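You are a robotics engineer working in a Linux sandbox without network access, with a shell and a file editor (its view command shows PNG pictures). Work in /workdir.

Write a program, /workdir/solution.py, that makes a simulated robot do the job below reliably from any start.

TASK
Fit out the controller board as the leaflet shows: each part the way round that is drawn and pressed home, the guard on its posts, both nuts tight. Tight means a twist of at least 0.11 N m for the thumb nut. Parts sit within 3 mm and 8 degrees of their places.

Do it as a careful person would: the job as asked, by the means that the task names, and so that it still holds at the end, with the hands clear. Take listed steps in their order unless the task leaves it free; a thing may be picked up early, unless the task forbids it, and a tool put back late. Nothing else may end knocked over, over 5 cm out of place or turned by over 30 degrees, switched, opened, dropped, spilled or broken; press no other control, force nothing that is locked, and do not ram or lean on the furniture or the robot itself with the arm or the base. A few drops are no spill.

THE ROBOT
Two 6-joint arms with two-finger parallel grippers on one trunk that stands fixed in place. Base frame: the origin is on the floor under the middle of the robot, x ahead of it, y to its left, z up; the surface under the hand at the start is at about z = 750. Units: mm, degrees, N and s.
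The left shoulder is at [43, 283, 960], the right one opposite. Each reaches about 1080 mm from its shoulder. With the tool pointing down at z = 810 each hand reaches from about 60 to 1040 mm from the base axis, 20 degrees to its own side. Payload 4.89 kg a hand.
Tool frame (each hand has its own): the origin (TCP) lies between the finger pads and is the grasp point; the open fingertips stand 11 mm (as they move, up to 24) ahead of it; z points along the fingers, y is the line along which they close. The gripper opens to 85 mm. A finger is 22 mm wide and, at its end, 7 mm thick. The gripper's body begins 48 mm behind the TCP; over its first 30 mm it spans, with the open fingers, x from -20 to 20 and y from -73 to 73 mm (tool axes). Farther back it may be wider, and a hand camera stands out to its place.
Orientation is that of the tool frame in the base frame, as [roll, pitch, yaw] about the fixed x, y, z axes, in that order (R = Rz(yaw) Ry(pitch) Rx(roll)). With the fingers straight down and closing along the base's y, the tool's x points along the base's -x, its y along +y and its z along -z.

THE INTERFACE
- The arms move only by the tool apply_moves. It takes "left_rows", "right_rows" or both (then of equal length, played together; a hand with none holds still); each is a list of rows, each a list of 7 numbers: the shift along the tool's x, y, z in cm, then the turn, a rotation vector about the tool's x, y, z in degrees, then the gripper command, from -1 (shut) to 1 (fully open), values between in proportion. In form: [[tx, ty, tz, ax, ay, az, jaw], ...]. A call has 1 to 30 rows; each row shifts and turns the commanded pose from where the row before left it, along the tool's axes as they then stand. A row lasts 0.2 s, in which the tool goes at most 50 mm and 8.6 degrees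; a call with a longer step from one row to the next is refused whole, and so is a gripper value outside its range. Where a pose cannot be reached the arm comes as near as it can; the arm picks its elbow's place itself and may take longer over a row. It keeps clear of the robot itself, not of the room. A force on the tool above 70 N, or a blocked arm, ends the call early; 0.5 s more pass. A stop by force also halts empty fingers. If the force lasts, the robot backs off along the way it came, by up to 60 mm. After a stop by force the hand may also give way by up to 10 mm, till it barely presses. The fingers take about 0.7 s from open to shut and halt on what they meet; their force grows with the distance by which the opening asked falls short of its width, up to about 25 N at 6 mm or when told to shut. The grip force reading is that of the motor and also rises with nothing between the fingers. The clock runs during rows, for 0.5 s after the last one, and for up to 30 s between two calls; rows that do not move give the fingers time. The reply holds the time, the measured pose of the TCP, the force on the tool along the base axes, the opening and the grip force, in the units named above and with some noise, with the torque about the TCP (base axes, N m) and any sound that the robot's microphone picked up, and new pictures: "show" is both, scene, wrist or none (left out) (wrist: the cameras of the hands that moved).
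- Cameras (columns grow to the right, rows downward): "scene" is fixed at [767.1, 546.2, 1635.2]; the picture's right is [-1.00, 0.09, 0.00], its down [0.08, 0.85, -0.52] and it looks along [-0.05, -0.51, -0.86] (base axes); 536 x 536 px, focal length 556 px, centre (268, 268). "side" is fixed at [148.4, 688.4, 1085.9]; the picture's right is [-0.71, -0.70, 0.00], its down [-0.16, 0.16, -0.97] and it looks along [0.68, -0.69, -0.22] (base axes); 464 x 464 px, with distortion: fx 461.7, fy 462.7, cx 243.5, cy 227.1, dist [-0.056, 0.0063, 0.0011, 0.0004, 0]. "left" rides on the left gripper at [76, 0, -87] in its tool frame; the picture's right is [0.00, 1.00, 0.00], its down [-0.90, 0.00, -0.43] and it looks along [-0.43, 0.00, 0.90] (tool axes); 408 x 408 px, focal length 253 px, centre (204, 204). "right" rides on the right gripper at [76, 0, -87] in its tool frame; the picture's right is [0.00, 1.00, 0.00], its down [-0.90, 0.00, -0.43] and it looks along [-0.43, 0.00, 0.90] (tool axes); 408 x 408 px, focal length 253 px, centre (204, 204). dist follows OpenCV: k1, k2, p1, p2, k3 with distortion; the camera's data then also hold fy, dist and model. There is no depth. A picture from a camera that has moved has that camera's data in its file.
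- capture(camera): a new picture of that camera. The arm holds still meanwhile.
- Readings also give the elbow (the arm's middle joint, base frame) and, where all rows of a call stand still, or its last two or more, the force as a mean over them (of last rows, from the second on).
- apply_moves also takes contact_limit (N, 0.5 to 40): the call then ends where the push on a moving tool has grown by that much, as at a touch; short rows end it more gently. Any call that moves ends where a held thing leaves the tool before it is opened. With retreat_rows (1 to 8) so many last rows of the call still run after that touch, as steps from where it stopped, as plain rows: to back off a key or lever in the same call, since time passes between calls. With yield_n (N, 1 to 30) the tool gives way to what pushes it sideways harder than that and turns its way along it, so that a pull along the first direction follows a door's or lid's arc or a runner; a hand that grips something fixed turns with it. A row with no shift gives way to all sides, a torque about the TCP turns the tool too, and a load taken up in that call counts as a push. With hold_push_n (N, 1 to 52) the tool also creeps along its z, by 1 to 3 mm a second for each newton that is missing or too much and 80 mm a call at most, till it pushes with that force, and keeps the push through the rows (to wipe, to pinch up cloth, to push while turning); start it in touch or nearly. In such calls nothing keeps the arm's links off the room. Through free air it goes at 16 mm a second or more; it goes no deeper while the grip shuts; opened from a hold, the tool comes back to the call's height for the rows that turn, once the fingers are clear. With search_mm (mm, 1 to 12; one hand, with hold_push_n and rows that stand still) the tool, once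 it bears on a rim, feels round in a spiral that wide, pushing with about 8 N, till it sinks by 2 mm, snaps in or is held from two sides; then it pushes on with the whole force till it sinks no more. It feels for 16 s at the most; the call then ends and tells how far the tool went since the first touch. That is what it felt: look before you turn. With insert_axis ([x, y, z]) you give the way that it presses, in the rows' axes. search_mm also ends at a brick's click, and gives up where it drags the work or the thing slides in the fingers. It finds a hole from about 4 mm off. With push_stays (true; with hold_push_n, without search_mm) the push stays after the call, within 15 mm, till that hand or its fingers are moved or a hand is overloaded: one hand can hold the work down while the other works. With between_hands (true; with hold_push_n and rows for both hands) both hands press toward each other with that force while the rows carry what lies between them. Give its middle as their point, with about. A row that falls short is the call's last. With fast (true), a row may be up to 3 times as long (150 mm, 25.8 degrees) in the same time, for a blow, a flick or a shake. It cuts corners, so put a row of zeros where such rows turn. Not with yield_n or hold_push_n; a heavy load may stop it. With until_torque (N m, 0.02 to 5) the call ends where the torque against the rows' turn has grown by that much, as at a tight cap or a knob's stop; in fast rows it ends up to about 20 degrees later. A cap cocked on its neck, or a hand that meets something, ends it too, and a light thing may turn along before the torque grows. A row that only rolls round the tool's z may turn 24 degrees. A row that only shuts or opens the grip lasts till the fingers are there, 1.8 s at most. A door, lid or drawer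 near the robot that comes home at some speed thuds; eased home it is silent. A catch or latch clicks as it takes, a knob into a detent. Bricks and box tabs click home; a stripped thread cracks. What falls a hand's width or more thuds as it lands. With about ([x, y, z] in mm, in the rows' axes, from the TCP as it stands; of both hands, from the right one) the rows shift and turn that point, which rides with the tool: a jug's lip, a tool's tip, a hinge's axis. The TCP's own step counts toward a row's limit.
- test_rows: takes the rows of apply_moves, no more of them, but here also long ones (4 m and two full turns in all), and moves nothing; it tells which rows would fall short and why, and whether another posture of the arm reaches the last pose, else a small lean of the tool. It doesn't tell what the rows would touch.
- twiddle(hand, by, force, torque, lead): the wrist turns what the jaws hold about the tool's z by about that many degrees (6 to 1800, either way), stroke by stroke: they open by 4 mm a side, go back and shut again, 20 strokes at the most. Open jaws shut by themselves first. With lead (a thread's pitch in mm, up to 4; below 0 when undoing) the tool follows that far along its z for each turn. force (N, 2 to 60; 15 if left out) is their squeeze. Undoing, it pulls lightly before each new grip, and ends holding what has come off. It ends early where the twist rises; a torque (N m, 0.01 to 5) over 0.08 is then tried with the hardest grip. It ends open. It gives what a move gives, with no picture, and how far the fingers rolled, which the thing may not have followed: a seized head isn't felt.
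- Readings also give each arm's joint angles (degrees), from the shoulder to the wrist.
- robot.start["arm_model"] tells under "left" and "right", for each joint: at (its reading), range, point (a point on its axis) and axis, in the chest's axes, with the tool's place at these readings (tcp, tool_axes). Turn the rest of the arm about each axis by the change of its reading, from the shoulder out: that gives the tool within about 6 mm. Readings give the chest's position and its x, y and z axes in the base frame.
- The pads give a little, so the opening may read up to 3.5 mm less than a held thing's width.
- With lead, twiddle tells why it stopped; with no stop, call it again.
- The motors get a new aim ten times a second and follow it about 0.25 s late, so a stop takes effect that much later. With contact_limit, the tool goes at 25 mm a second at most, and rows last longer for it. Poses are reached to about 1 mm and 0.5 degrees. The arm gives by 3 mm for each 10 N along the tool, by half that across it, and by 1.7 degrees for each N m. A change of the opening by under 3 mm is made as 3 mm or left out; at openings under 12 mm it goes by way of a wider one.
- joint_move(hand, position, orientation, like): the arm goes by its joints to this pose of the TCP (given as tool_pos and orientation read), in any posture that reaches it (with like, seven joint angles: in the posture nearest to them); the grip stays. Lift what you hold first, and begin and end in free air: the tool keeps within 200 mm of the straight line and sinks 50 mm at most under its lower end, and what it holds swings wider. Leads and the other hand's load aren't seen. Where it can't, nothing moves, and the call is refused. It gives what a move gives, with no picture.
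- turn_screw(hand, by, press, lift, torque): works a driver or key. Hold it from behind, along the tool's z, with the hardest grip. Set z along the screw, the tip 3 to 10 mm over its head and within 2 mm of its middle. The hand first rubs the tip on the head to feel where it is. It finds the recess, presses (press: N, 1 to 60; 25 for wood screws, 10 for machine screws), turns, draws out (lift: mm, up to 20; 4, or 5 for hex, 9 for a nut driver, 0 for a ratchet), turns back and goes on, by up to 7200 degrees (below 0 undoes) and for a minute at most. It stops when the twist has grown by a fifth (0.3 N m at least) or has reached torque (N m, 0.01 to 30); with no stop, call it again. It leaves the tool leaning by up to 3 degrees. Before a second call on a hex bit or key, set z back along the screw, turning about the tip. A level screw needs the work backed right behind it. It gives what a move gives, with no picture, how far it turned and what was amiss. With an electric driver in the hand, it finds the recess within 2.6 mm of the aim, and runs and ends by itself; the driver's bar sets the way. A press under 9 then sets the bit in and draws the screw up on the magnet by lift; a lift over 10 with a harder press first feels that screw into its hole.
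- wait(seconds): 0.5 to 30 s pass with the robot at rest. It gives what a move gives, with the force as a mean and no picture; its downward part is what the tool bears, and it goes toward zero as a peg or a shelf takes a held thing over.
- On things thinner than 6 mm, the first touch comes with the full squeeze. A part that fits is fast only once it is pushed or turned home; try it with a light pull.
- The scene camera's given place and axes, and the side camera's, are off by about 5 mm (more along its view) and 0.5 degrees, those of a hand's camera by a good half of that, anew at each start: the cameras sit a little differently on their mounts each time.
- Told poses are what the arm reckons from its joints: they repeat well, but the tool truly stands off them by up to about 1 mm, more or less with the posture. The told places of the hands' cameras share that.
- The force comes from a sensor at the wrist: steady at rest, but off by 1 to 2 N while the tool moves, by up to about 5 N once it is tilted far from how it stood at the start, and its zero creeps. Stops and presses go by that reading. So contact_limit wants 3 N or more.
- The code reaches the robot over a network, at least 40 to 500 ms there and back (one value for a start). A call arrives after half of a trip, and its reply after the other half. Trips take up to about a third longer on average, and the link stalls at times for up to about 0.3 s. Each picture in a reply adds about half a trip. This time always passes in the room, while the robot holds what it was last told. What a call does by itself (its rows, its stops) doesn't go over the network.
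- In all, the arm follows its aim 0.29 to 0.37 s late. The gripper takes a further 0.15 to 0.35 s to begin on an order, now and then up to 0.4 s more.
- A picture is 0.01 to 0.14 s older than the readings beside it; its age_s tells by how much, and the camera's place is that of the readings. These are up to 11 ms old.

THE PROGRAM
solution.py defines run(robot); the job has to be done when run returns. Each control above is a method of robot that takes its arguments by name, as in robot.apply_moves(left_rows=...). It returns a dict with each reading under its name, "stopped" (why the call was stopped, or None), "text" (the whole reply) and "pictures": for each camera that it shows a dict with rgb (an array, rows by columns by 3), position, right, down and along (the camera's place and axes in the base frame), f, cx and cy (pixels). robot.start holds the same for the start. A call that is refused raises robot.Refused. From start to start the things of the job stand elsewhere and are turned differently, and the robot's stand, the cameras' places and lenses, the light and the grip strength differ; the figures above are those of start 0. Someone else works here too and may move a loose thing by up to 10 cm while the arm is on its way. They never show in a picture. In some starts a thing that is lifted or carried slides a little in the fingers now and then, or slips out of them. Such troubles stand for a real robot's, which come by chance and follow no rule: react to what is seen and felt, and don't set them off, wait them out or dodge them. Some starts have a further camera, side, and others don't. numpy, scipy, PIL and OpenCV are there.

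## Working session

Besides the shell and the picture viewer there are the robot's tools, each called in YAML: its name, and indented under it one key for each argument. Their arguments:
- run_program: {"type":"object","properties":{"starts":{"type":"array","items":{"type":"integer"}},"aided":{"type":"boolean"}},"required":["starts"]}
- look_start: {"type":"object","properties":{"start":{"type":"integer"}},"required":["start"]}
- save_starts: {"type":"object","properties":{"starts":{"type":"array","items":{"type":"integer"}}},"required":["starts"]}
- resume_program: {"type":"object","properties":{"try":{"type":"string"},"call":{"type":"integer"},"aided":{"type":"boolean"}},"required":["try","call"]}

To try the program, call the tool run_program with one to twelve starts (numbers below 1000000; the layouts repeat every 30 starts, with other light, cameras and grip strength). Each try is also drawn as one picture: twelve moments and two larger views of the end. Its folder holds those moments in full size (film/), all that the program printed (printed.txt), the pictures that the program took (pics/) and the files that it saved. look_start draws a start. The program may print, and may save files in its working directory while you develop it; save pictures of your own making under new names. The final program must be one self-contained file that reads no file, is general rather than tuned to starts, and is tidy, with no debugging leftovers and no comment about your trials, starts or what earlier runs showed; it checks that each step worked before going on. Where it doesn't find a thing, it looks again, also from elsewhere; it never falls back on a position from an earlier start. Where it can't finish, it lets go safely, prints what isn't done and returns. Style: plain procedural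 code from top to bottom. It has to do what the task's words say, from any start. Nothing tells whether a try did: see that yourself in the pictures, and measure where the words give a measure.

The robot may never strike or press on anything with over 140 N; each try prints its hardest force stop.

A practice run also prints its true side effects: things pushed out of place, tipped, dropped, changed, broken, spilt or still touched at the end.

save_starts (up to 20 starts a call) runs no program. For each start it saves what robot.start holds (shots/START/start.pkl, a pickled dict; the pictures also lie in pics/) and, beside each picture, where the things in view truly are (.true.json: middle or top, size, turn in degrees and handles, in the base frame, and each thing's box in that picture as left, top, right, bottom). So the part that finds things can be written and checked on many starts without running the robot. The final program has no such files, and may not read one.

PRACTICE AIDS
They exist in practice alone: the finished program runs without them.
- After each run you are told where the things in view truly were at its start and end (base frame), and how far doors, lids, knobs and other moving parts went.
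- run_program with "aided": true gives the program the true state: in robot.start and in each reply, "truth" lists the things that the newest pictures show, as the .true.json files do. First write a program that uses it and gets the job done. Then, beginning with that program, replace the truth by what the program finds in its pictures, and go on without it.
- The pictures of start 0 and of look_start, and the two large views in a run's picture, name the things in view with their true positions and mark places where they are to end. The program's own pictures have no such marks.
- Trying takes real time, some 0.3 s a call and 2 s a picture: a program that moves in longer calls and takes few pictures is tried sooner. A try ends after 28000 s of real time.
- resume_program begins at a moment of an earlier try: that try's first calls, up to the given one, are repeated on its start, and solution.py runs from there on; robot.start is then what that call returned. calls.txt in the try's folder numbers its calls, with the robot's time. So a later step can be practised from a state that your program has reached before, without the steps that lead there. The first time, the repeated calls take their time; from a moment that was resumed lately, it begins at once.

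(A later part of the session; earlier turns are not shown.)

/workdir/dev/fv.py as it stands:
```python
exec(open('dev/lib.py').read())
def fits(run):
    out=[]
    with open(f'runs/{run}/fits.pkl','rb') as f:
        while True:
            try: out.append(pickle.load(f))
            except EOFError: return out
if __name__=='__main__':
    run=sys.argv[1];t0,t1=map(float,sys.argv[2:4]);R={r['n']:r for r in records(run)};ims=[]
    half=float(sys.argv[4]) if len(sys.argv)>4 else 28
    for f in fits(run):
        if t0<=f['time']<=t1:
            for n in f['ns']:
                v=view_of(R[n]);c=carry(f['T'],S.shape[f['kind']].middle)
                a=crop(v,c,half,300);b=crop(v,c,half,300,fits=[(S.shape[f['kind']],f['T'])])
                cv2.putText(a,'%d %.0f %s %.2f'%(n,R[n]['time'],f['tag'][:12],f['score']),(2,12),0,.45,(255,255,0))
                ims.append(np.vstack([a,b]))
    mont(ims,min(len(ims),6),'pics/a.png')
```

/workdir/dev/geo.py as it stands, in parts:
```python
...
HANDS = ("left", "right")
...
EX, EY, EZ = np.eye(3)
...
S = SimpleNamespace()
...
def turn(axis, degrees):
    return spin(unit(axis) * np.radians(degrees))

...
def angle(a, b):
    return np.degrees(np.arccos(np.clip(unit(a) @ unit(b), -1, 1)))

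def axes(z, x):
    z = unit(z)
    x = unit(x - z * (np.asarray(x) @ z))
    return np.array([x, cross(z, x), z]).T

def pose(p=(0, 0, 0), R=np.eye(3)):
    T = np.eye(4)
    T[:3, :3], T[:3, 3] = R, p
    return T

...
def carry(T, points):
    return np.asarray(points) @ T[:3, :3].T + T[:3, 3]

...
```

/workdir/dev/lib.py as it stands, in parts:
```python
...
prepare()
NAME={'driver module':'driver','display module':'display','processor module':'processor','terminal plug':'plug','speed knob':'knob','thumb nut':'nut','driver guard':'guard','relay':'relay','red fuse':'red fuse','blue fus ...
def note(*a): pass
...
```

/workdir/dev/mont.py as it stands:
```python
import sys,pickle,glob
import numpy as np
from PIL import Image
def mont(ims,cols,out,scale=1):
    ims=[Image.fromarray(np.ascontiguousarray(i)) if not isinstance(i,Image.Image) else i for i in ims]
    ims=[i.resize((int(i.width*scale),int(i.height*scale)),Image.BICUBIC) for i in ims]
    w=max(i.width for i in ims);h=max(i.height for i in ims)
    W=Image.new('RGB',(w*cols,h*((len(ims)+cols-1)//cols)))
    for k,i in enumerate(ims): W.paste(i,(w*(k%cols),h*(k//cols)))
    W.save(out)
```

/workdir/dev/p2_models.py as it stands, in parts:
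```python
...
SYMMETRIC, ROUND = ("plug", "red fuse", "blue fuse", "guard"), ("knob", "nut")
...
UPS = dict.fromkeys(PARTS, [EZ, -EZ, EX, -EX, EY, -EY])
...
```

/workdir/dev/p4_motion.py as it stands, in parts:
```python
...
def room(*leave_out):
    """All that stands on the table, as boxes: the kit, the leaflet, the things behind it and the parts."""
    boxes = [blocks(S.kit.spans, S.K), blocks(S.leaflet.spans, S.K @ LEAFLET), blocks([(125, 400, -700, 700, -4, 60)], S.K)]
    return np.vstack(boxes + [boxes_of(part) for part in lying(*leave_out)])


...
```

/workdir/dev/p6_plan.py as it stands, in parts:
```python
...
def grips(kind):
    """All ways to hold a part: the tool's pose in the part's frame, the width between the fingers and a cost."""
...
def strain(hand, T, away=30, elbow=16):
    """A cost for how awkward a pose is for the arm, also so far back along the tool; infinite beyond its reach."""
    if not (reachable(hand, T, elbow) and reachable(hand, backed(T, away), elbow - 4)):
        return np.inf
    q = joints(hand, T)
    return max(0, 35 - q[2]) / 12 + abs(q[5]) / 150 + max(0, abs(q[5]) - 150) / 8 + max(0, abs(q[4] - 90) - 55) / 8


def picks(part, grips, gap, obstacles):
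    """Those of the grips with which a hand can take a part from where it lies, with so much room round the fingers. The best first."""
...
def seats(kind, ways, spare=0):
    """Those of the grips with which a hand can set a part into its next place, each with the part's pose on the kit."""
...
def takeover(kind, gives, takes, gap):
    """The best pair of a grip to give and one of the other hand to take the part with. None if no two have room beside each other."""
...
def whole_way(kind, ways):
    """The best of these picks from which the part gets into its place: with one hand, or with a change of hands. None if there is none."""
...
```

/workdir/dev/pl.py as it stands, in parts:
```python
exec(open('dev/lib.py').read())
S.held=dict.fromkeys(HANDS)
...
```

```bash
cd /workdir; export OMP_NUM_THREADS=1; python dev/fv.py 012_start0 1665 1700 22; grep "kit \[" runs/012_start0/log.txt | awk '{print $1,$NF}' | tr '\n' ';' | cut -c1-1500
```

```text
76.4 0.43;103.7 0.5;113.7 0.52;162.6 0.5;200.9 0.53;211.7 0.51;261.8 0.47;299.8 0.37;309.3 0.4;356.1 0.46;406.5 0.36;418.6 0.44;459.1 0.26;469.8 0.36;511.2 0.28;521.6 0.38;535.2 0.46;596.3 0.42;628.0 0.35;643.4 0.4;679.8 0.31;697.9 0.35;730.9 0.31;742.5 0.39;775.6 0.33;794.3 0.38;828.9 0.34;844.0 0.35;876.0 0.33;886.0 0.42;917.8 0.32;931.4 0.34;967.0 0.32;984.8 0.38;1016.4 0.31;1025.1 0.39;1057.2 0.32;1072.3 0.37;1106.9 0.38;1113.9 0.49;1130.9 0.45;1161.5 0.39;1167.8 0.44;1181.6 0.4;1211.1 0.43;1219.5 0.46;1264.2 0.41;1313.7 0.47;1322.0 0.58;1364.0 0.34;1387.3 0.51;1394.3 0.56;1441.6 0.38;1481.2 0.37;1495.5 0.31;1531.7 0.38;1546.2 0.47;1592.2 0.37;1613.2 0.38;1621.7 0.36;1672.0 0.35;1694.0 0.35;1729.2 0.37;1766.9 0.22;1780.4 0.09;1862.5 0.41;1893.5 0.39;1901.7 0.4;1950.8 0.39;1970.6 0.39;1984.4 0.42;2030.3 0.42;2061.1 0.34;2066.7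 0.33;2081.1 0.39;2102.7 0.37;2109.1 0.36;2124.6 0.36;2148.6 0.39;2156.9 0.51;2172.2 0.33;2350.3 0.35;2358.1 0.38;2372.5 0.33;
```

View /workdir/pics/a.png

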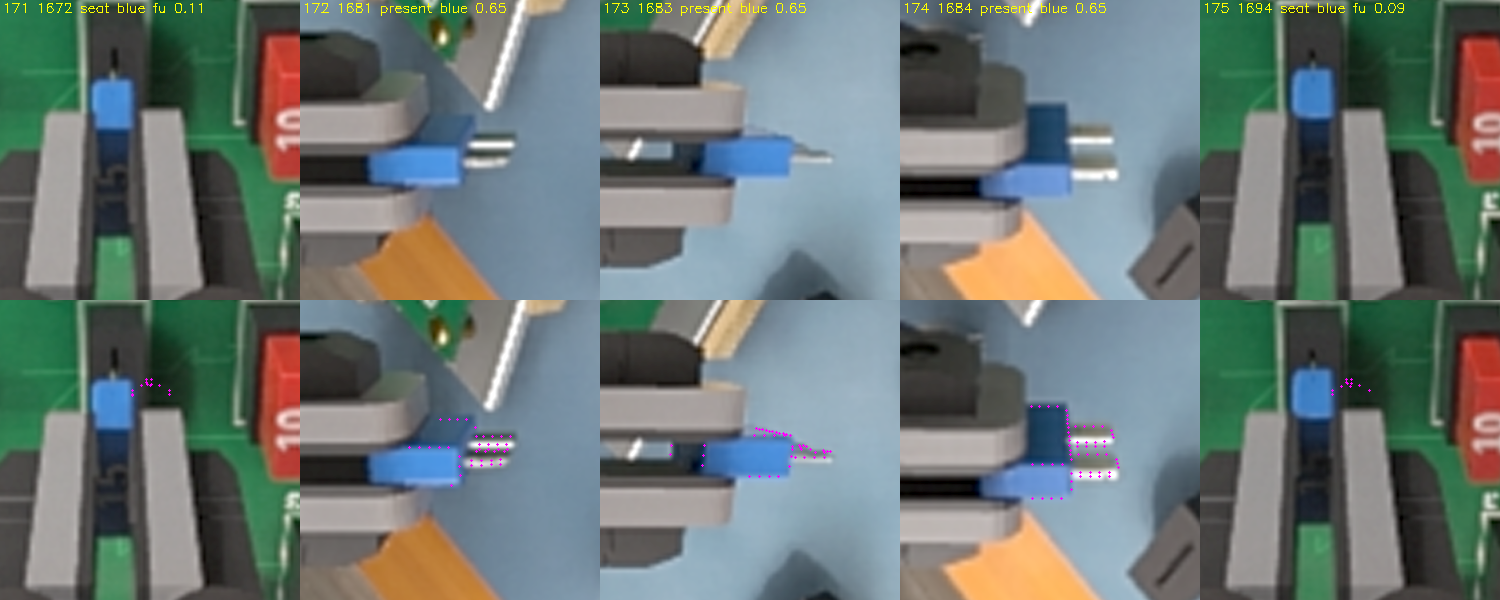

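```bash
cd /workdir; export OMP_NUM_THREADS=1; cat > dev/pl2.py <<'E'
exec(open('dev/lib.py').read())
S.held=dict.fromkeys(HANDS)
for kx,ky in ((820,100),(870,0),(680,-50)):
  S.K=pose([kx,ky,754]);S.parts=[]
  for kind in (sys.argv[1:] or ['driver','display','processor','plug','red fuse','relay','knob','nut']):
    out=[]
    ups=list(UPS[kind])+([EX] if kind in ROUND else [])
    for up in ups:
        res=''
        for yaw in (0,90,200):
            R=turn(EZ,yaw)@axes(up,(0.6,0.7,0.5)).T
            sh=S.shape[kind]
            p=SimpleNamespace(kind=kind,fitted=False,T=pose([*(carry(S.K,[-100,-100,0])-R@sh.middle)[:2],754-(sh.hull@R[2]).min()],R))
            S.parts=[p]
            ways=picks(p,grips(kind),.7,room(p));w=whole_way(kind,ways)
            res+=' %s%.0f'%(w.hand[0],w.cost) if w else ' --' if ways else ' XX'
        out.append('%s:%s'%(np.round(up,1).tolist(),res))
    print(kx,kind,' ; '.join(out).replace('.0','').replace(', ',','),flush=True)
E
timeout 570 python dev/pl2.py; tail -42 runs/012_start2/log.txt | grep -v "kit \[" | sed 's/; the commanded pose.*//; s/stopped in row//; s/ |  *[0-9]* (.*//' | cut -c1-170 | grep -v "closed in\|lifted\|given\|homed\|shut \| take \|====="
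```

```text
820 driver [0,0,1]: l10 l11 l17 ; [-0,-0,-1]: -- -- -- ; [-1,0,0.1]: r7 r7 r8 ; [1,0,-0.6]: r7 r8 r8 ; [0,1,-0.2]: r7 r6 r7 ; [0,-1,-0.2]: r6 r8 r7
820 display [0,0,1]: r13 l13 l15 ; [-0,-0,-1]: -- -- -- ; [0.6,0,1]: l21 l21 r23 ; [-0.6,0,1]: r23 l22 r22 ; [0,1,0.2]: r7 r6 l21 ; [0,-1,0.2]: l23 l21 r21
820 processor [0,0,1]: l19 l19 l19 ; [-0,-0,-1]: -- -- -- ; [1,0,0]: r9 r8 r10 ; [-1,-0,-0]: r10 r8 r8 ; [0,1,0]: r6 r6 r6 ; [-0,-1,-0]: r6 r6 r6
820 plug [0,0,1]: l10 l10 l9 ; [-0,-0,-1]: -- -- -- ; [1,0,0]: r8 r10 r9 ; [-1,-0,-0]: r8 r8 r10 ; [0,1,0]: r7 r7 r8 ; [-0,-1,-0]: r7 r8 r7
820 red fuse [0,0,1]: l9 r9 l9 ; [-0,-0,-1]: -- -- -- ; [1,0,0]: r9 l9 -- ; [-1,-0,-0]: l9 r9 l9 ; [0,1,0]: l13 r13 l15 ; [-0,-1,-0]: r13 -- r14
820 relay [0,0,1]: l9 l10 l10 ; [-0,-0,-1]: -- -- -- ; [1,0,0]: r7 r7 r7 ; [-1,-0,-0]: r7 r6 r7 ; [0,1,0]: r6 r6 r6 ; [-0,-1,-0]: r6 r7 r6
820 knob [0,0,1]: r11 r11 r11 ; [-0,-0,-1]: -- -- -- ; [1,0,0]: -- -- --
820 nut [0,0,1]: l12 l12 l12 ; [-0,-0,-1]: -- -- -- ; [1,0,0]: -- -- --
870 driver [0,0,1]: l11 l11 l13 ; [-0,-0,-1]: -- -- -- ; [-1,0,0.1]: r7 r7 r8 ; [1,0,-0.6]: r7 r8 r8 ; [0,1,-0.2]: r6 r6 r7 ; [0,-1,-0.2]: r6 r8 r7
870 display [0,0,1]: r12 l13 r15 ; [-0,-0,-1]: -- -- -- ; [0.6,0,1]: l21 r21 r22 ; [-0.6,0,1]: r23 l23 r22 ; [0,1,0.2]: l6 r6 l21 ; [0,-1,0.2]: r6 r21 r21
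870 processor [0,0,1]: l19 l19 l19 ; [-0,-0,-1]: -- -- -- ; [1,0,0]: r9 r8 r10 ; [-1,-0,-0]: r10 r8 r8 ; [0,1,0]: r6 r6 r6 ; [-0,-1,-0]: r6 r6 r6
870 plug [0,0,1]: l14 l14 l13 ; [-0,-0,-1]: -- -- -- ; [1,0,0]: r8 r8 r8 ; [-1,-0,-0]: r8 r8 r8 ; [0,1,0]: r7 r7 r8 ; [-0,-1,-0]: r7 r8 r7
870 red fuse [0,0,1]: l9 r9 l9 ; [-0,-0,-1]: -- -- -- ; [1,0,0]: r9 l9 l9 ; [-1,-0,-0]: l9 l9 l9 ; [0,1,0]: l13 l13 l15 ; [-0,-1,-0]: l13 -- l14
 1906.1       >> apply_moves the right tool went since the first touch: [-0.1, -1.8, -13.1]
 1910.1 searched [ 0.31 -0.8  -0.22] [0.1, 0.2, 0.7]  4 (right hand): it sank and bears again, or is held from two sides
 1914.6 glance guard [ 0.61 -0.46  0.33] 0.2 score 0.93 0.3
 1914.6 SEATED guard 0 ('driver guard', [777.0, 78.0, 800.0], 90.0, 0) wanted [777.    78.83 800.4 ]
 1926.2 inspect nut left [706.57 202.96 759.79] moved [ 0.96  0.44 -0.13] 0.0 tilt 0.0 score 0.97 0.33 ('thumb nut', [706.0, 203.0, 760.0], 116.0, 0)
 1926.2 plan nut left 19.4 10 [ 0.  0. -1.] [0.  0.  3.3] 12.9
 1935.3 glance nut [ 0.15 -0.16  0.08] 0.0 score 1.01 0.35
 1950.5 glance nut [-0.38 -0.09 -0.27] 0.1 score 0.62 0.18
 1956.1 lowered True [-0.16  0.18  4.59] [-1.5, -0.1, 0.8]
 2020.5 twiddle None | s rolled: 1060.0 | strokes: 7 [-0.36  0.98  4.29] [-1.6, -0.5, 0.6] {'stopped': None, 'time': 2020.5, 'fingers rolled': 1060.0, 'strokes': 7}
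 2082.5 twiddle None | s rolled: 900.0 | strokes: 6 [-0.86  1.28  3.09] [-1.3, -0.2, -0.4] {'stopped': None, 'time': 2082.5, 'fingers rolled': 900.0, 'strokes': 6}
 2082.5       >> twiddle fingers rolled: 228.0 | strokes: 4 | stopped: the twist at the wrist rose to the torque asked for
 2117.5 twiddle the twist at the wrist rose to the torque asked for | s rolled: 228.0 | strokes: 4 | stopped: the twist at the wrist rose to the torque asked for [-0.56  
 2122.2 glance nut [0.12 1.4  0.1 ] 0.0 score 1.03 0.45
 2122.2 SEATED nut 0 ('thumb nut', [776.0, 151.0, 808.0], 166.0, 0) wanted [776.98 149.33 808.11]
 2130.2 inspect nut left [644.94 117.65 756.49] moved [ 1.24 -0.05  0.39] 5.0 tilt 5.0 score 0.75 0.28 ('thumb nut', [645.0, 118.0, 756.0], 153.0, 5)
 2130.2 plan nut right 19.4 10 [ 0.  0. -1.] [0.  0.  4.8] 14.7
 2140.7 glance nut [0.35 0.54 0.19] 0.0 score 0.87 0.41
 2153.1 glance nut [ 0.16 -0.01  0.12] 0.1 score 0.79 0.25
 2160.3 lowered True [-0.07 -0.48  4.52] [0.2, 0.4, 0.1]
 2224.1 twiddle None | s rolled: 1060.0 | strokes: 7 [ 0.13 -0.38  2.62] [0.5, -0.1, -0.4] {'stopped': None, 'time': 2224.1, 'fingers rolled': 1060.0, 'strokes': 7}
 2286.1 twiddle None | s rolled: 900.0 | strokes: 6 [-0.37 -0.38  0.52] [0.2, 0.1, -0.8] {'stopped': None, 'time': 2286.1, 'fingers rolled': 900.0, 'strokes': 6}
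 2286.1       >> twiddle fingers rolled: 202.0 | strokes: 4 | stopped: the twist at the wrist rose to the torque asked for
 2320.1 twiddle the twist at the wrist rose to the torque asked for | s rolled: 202.0 | strokes: 4 | stopped: the twist at the wrist rose to the torque asked for [-0.57 -
 2324.7 glance nut [ 0.56 -0.69  0.33] 0.0 score 1.02 0.4
 2324.7 SEATED nut 0 ('thumb nut', [777.0, 6.0, 808.0], 121.0, 0) wanted [777.42   7.08 808.39]
```

```bash
cd /workdir; export OMP_NUM_THREADS=1; cat > dev/t3.py <<'E'
exec(open('dev/lib.py').read())
S.held=dict.fromkeys(HANDS);S.K=pose([820,100,754]);S.parts=[]
for kind in ['driver','processor','plug']:
    R=turn(EZ,20)@axes(-EZ,(0.6,0.7,0.5)).T; sh=S.shape[kind]
    p=SimpleNamespace(kind=kind,fitted=False,T=pose([*(carry(S.K,[-100,-100,0])-R@sh.middle)[:2],754-(sh.hull@R[2]).min()],R));S.parts=[p]
    ways=picks(p,grips(kind),.7,room(p)); land=seats(kind,grips(kind))
    _m=meeting;calls=[]
    def meeting(*a):
        r=_m(*a);calls.append((round(angle(a[2][:3,2],a[3][:3,2])),r is not None));return r
    print(kind,len(ways),len(land),takeover(kind,ways,land,1.2) is not None,calls);meeting=_m
# which horizontal directions do the arms reach?
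for hand in HANDS:
  for z in (810,860,920,1000):
    print(hand,z,[(yaw,sum(strain(hand,pose([760,0,z],axes(turn(EZ,yaw)@EX,EZ)@turn(EZ,r)),45,25)<9 for r in range(0,360,45))) for yaw in range(-150,151,15)].__repr__().replace('np.int64','').replace(' ',''))
E
python dev/t3.py
```

```text
driver 1523 1596 False [(180, False), (180, False), (180, False), (180, False), (180, False), (180, False), (180, False), (180, False), (180, False), (180, False), (180, False), (180, False), (180, False), (180, False)]
processor 361 185 False [(180, False), (180, False), (180, False), (180, False), (180, False), (180, False), (180, False), (180, False), (180, False), (180, False), (180, False), (180, False), (180, False), (180, False)]
plug 1498 1270 False [(180, False), (180, False), (180, False), (180, False), (180, False), (180, False), (165, False), (165, False), (165, False), (165, False), (180, False), (180, False), (180, False), (180, False)]
left 810 [(-150,0),(-135,0),(-120,0),(-105,0),(-90,0),(-75,0),(-60,0),(-45,0),(-30,0),(-15,0),(0,0),(15,0),(30,0),(45,0),(60,0),(75,0),(90,0),(105,0),(120,0),(135,0),(150,0)]
left 860 [(-150,0),(-135,0),(-120,0),(-105,0),(-90,0),(-75,0),(-60,0),(-45,0),(-30,0),(-15,0),(0,0),(15,0),(30,0),(45,0),(60,0),(75,0),(90,0),(105,0),(120,0),(135,0),(150,0)]
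left 920 [(-150,0),(-135,0),(-120,0),(-105,0),(-90,0),(-75,0),(-60,0),(-45,0),(-30,0),(-15,0),(0,0),(15,0),(30,0),(45,0),(60,0),(75,0),(90,0),(105,0),(120,0),(135,0),(150,0)]
left 1000 [(-150,0),(-135,0),(-120,0),(-105,0),(-90,0),(-75,0),(-60,(7)),(-45,(7)),(-30,(7)),(-15,(7)),(0,(7)),(15,(7)),(30,(7)),(45,0),(60,0),(75,0),(90,0),(105,0),(120,0),(135,0),(150,0)]
right 810 [(-150,0),(-135,0),(-120,0),(-105,0),(-90,0),(-75,0),(-60,0),(-45,0),(-30,0),(-15,0),(0,0),(15,0),(30,0),(45,0),(60,0),(75,0),(90,0),(105,0),(120,0),(135,0),(150,0)]
right 860 [(-150,0),(-135,0),(-120,0),(-105,0),(-90,0),(-75,0),(-60,0),(-45,0),(-30,0),(-15,0),(0,0),(15,0),(30,0),(45,0),(60,0),(75,0),(90,0),(105,0),(120,0),(135,0),(150,0)]
right 920 [(-150,0),(-135,0),(-120,0),(-105,0),(-90,0),(-75,0),(-60,0),(-45,0),(-30,0),(-15,0),(0,0),(15,0),(30,0),(45,0),(60,0),(75,0),(90,0),(105,0),(120,0),(135,0),(150,0)]
right 1000 [(-150,0),(-135,0),(-120,0),(-105,0),(-90,0),(-75,0),(-60,0),(-45,0),(-30,(7)),(-15,(7)),(0,(7)),(15,(7)),(30,(7)),(45,(7)),(60,(7)),(75,0),(90,0),(105,0),(120,0),(135,0),(150,0)]
```

```bash
cd /workdir; export OMP_NUM_THREADS=1; python dev/fv.py 012_start0 1800 1825 32; grep -n "guard" -A12 runs/012_start2/log.txt | tail -22 | cut -c1-150 | head -14
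```

```text
442- 1892.8 shut 30.1 30.0 23.2 [0.1, 0.1, 0.6]
443- 1895.3 lifted [0.0, 0.3, -0.9] 30.1
444- 1899.5 kit [-0.48  0.7   0.09] [ 0.    0.   -0.03] 0.34
445: 1899.5 glance guard [ 0.26 -0.1   0.15] 0.1 score 1.04 0.38
446- 1904.7 homed [ 0.01  0.9  13.08] [-0.14  0.    0.03]
447- 1906.1 lowered True [ 0.11  1.   12.98] [-0.1, 0.0, 1.0]
448- 1906.1       >> apply_moves the right tool went since the first touch: [-0.1, -1.8, -13.1] | stopped in row 4 (right hand): it sank and bears aga
449- 1910.1 searched [ 0.31 -0.8  -0.22] [0.1, 0.2, 0.7] stopped in row 4 (right hand): it sank and bears again, or is held from two sides; the comman
450: 1914.6 glance guard [ 0.61 -0.46  0.33] 0.2 score 0.93 0.3
451: 1914.6 SEATED guard 0 ('driver guard', [777.0, 78.0, 800.0], 90.0, 0) wanted [777.    78.83 800.4 ]
452- 1914.6 ===== nut call 653
453- 1926.2 kit [ 0.58 -0.71 -0.19] [-0.  -0.  -0.1] 0.42
454- 1926.2 inspect nut left [706.57 202.96 759.79] moved [ 0.96  0.44 -0.13] 0.0 tilt 0.0 score 0.97 0.33 ('thumb nut', [706.0, 203.0, 760.0], 116.0,
455- 1926.2 plan nut left 19.4 10 [ 0.  0. -1.] [0.  0.  3.3] 12.9
```

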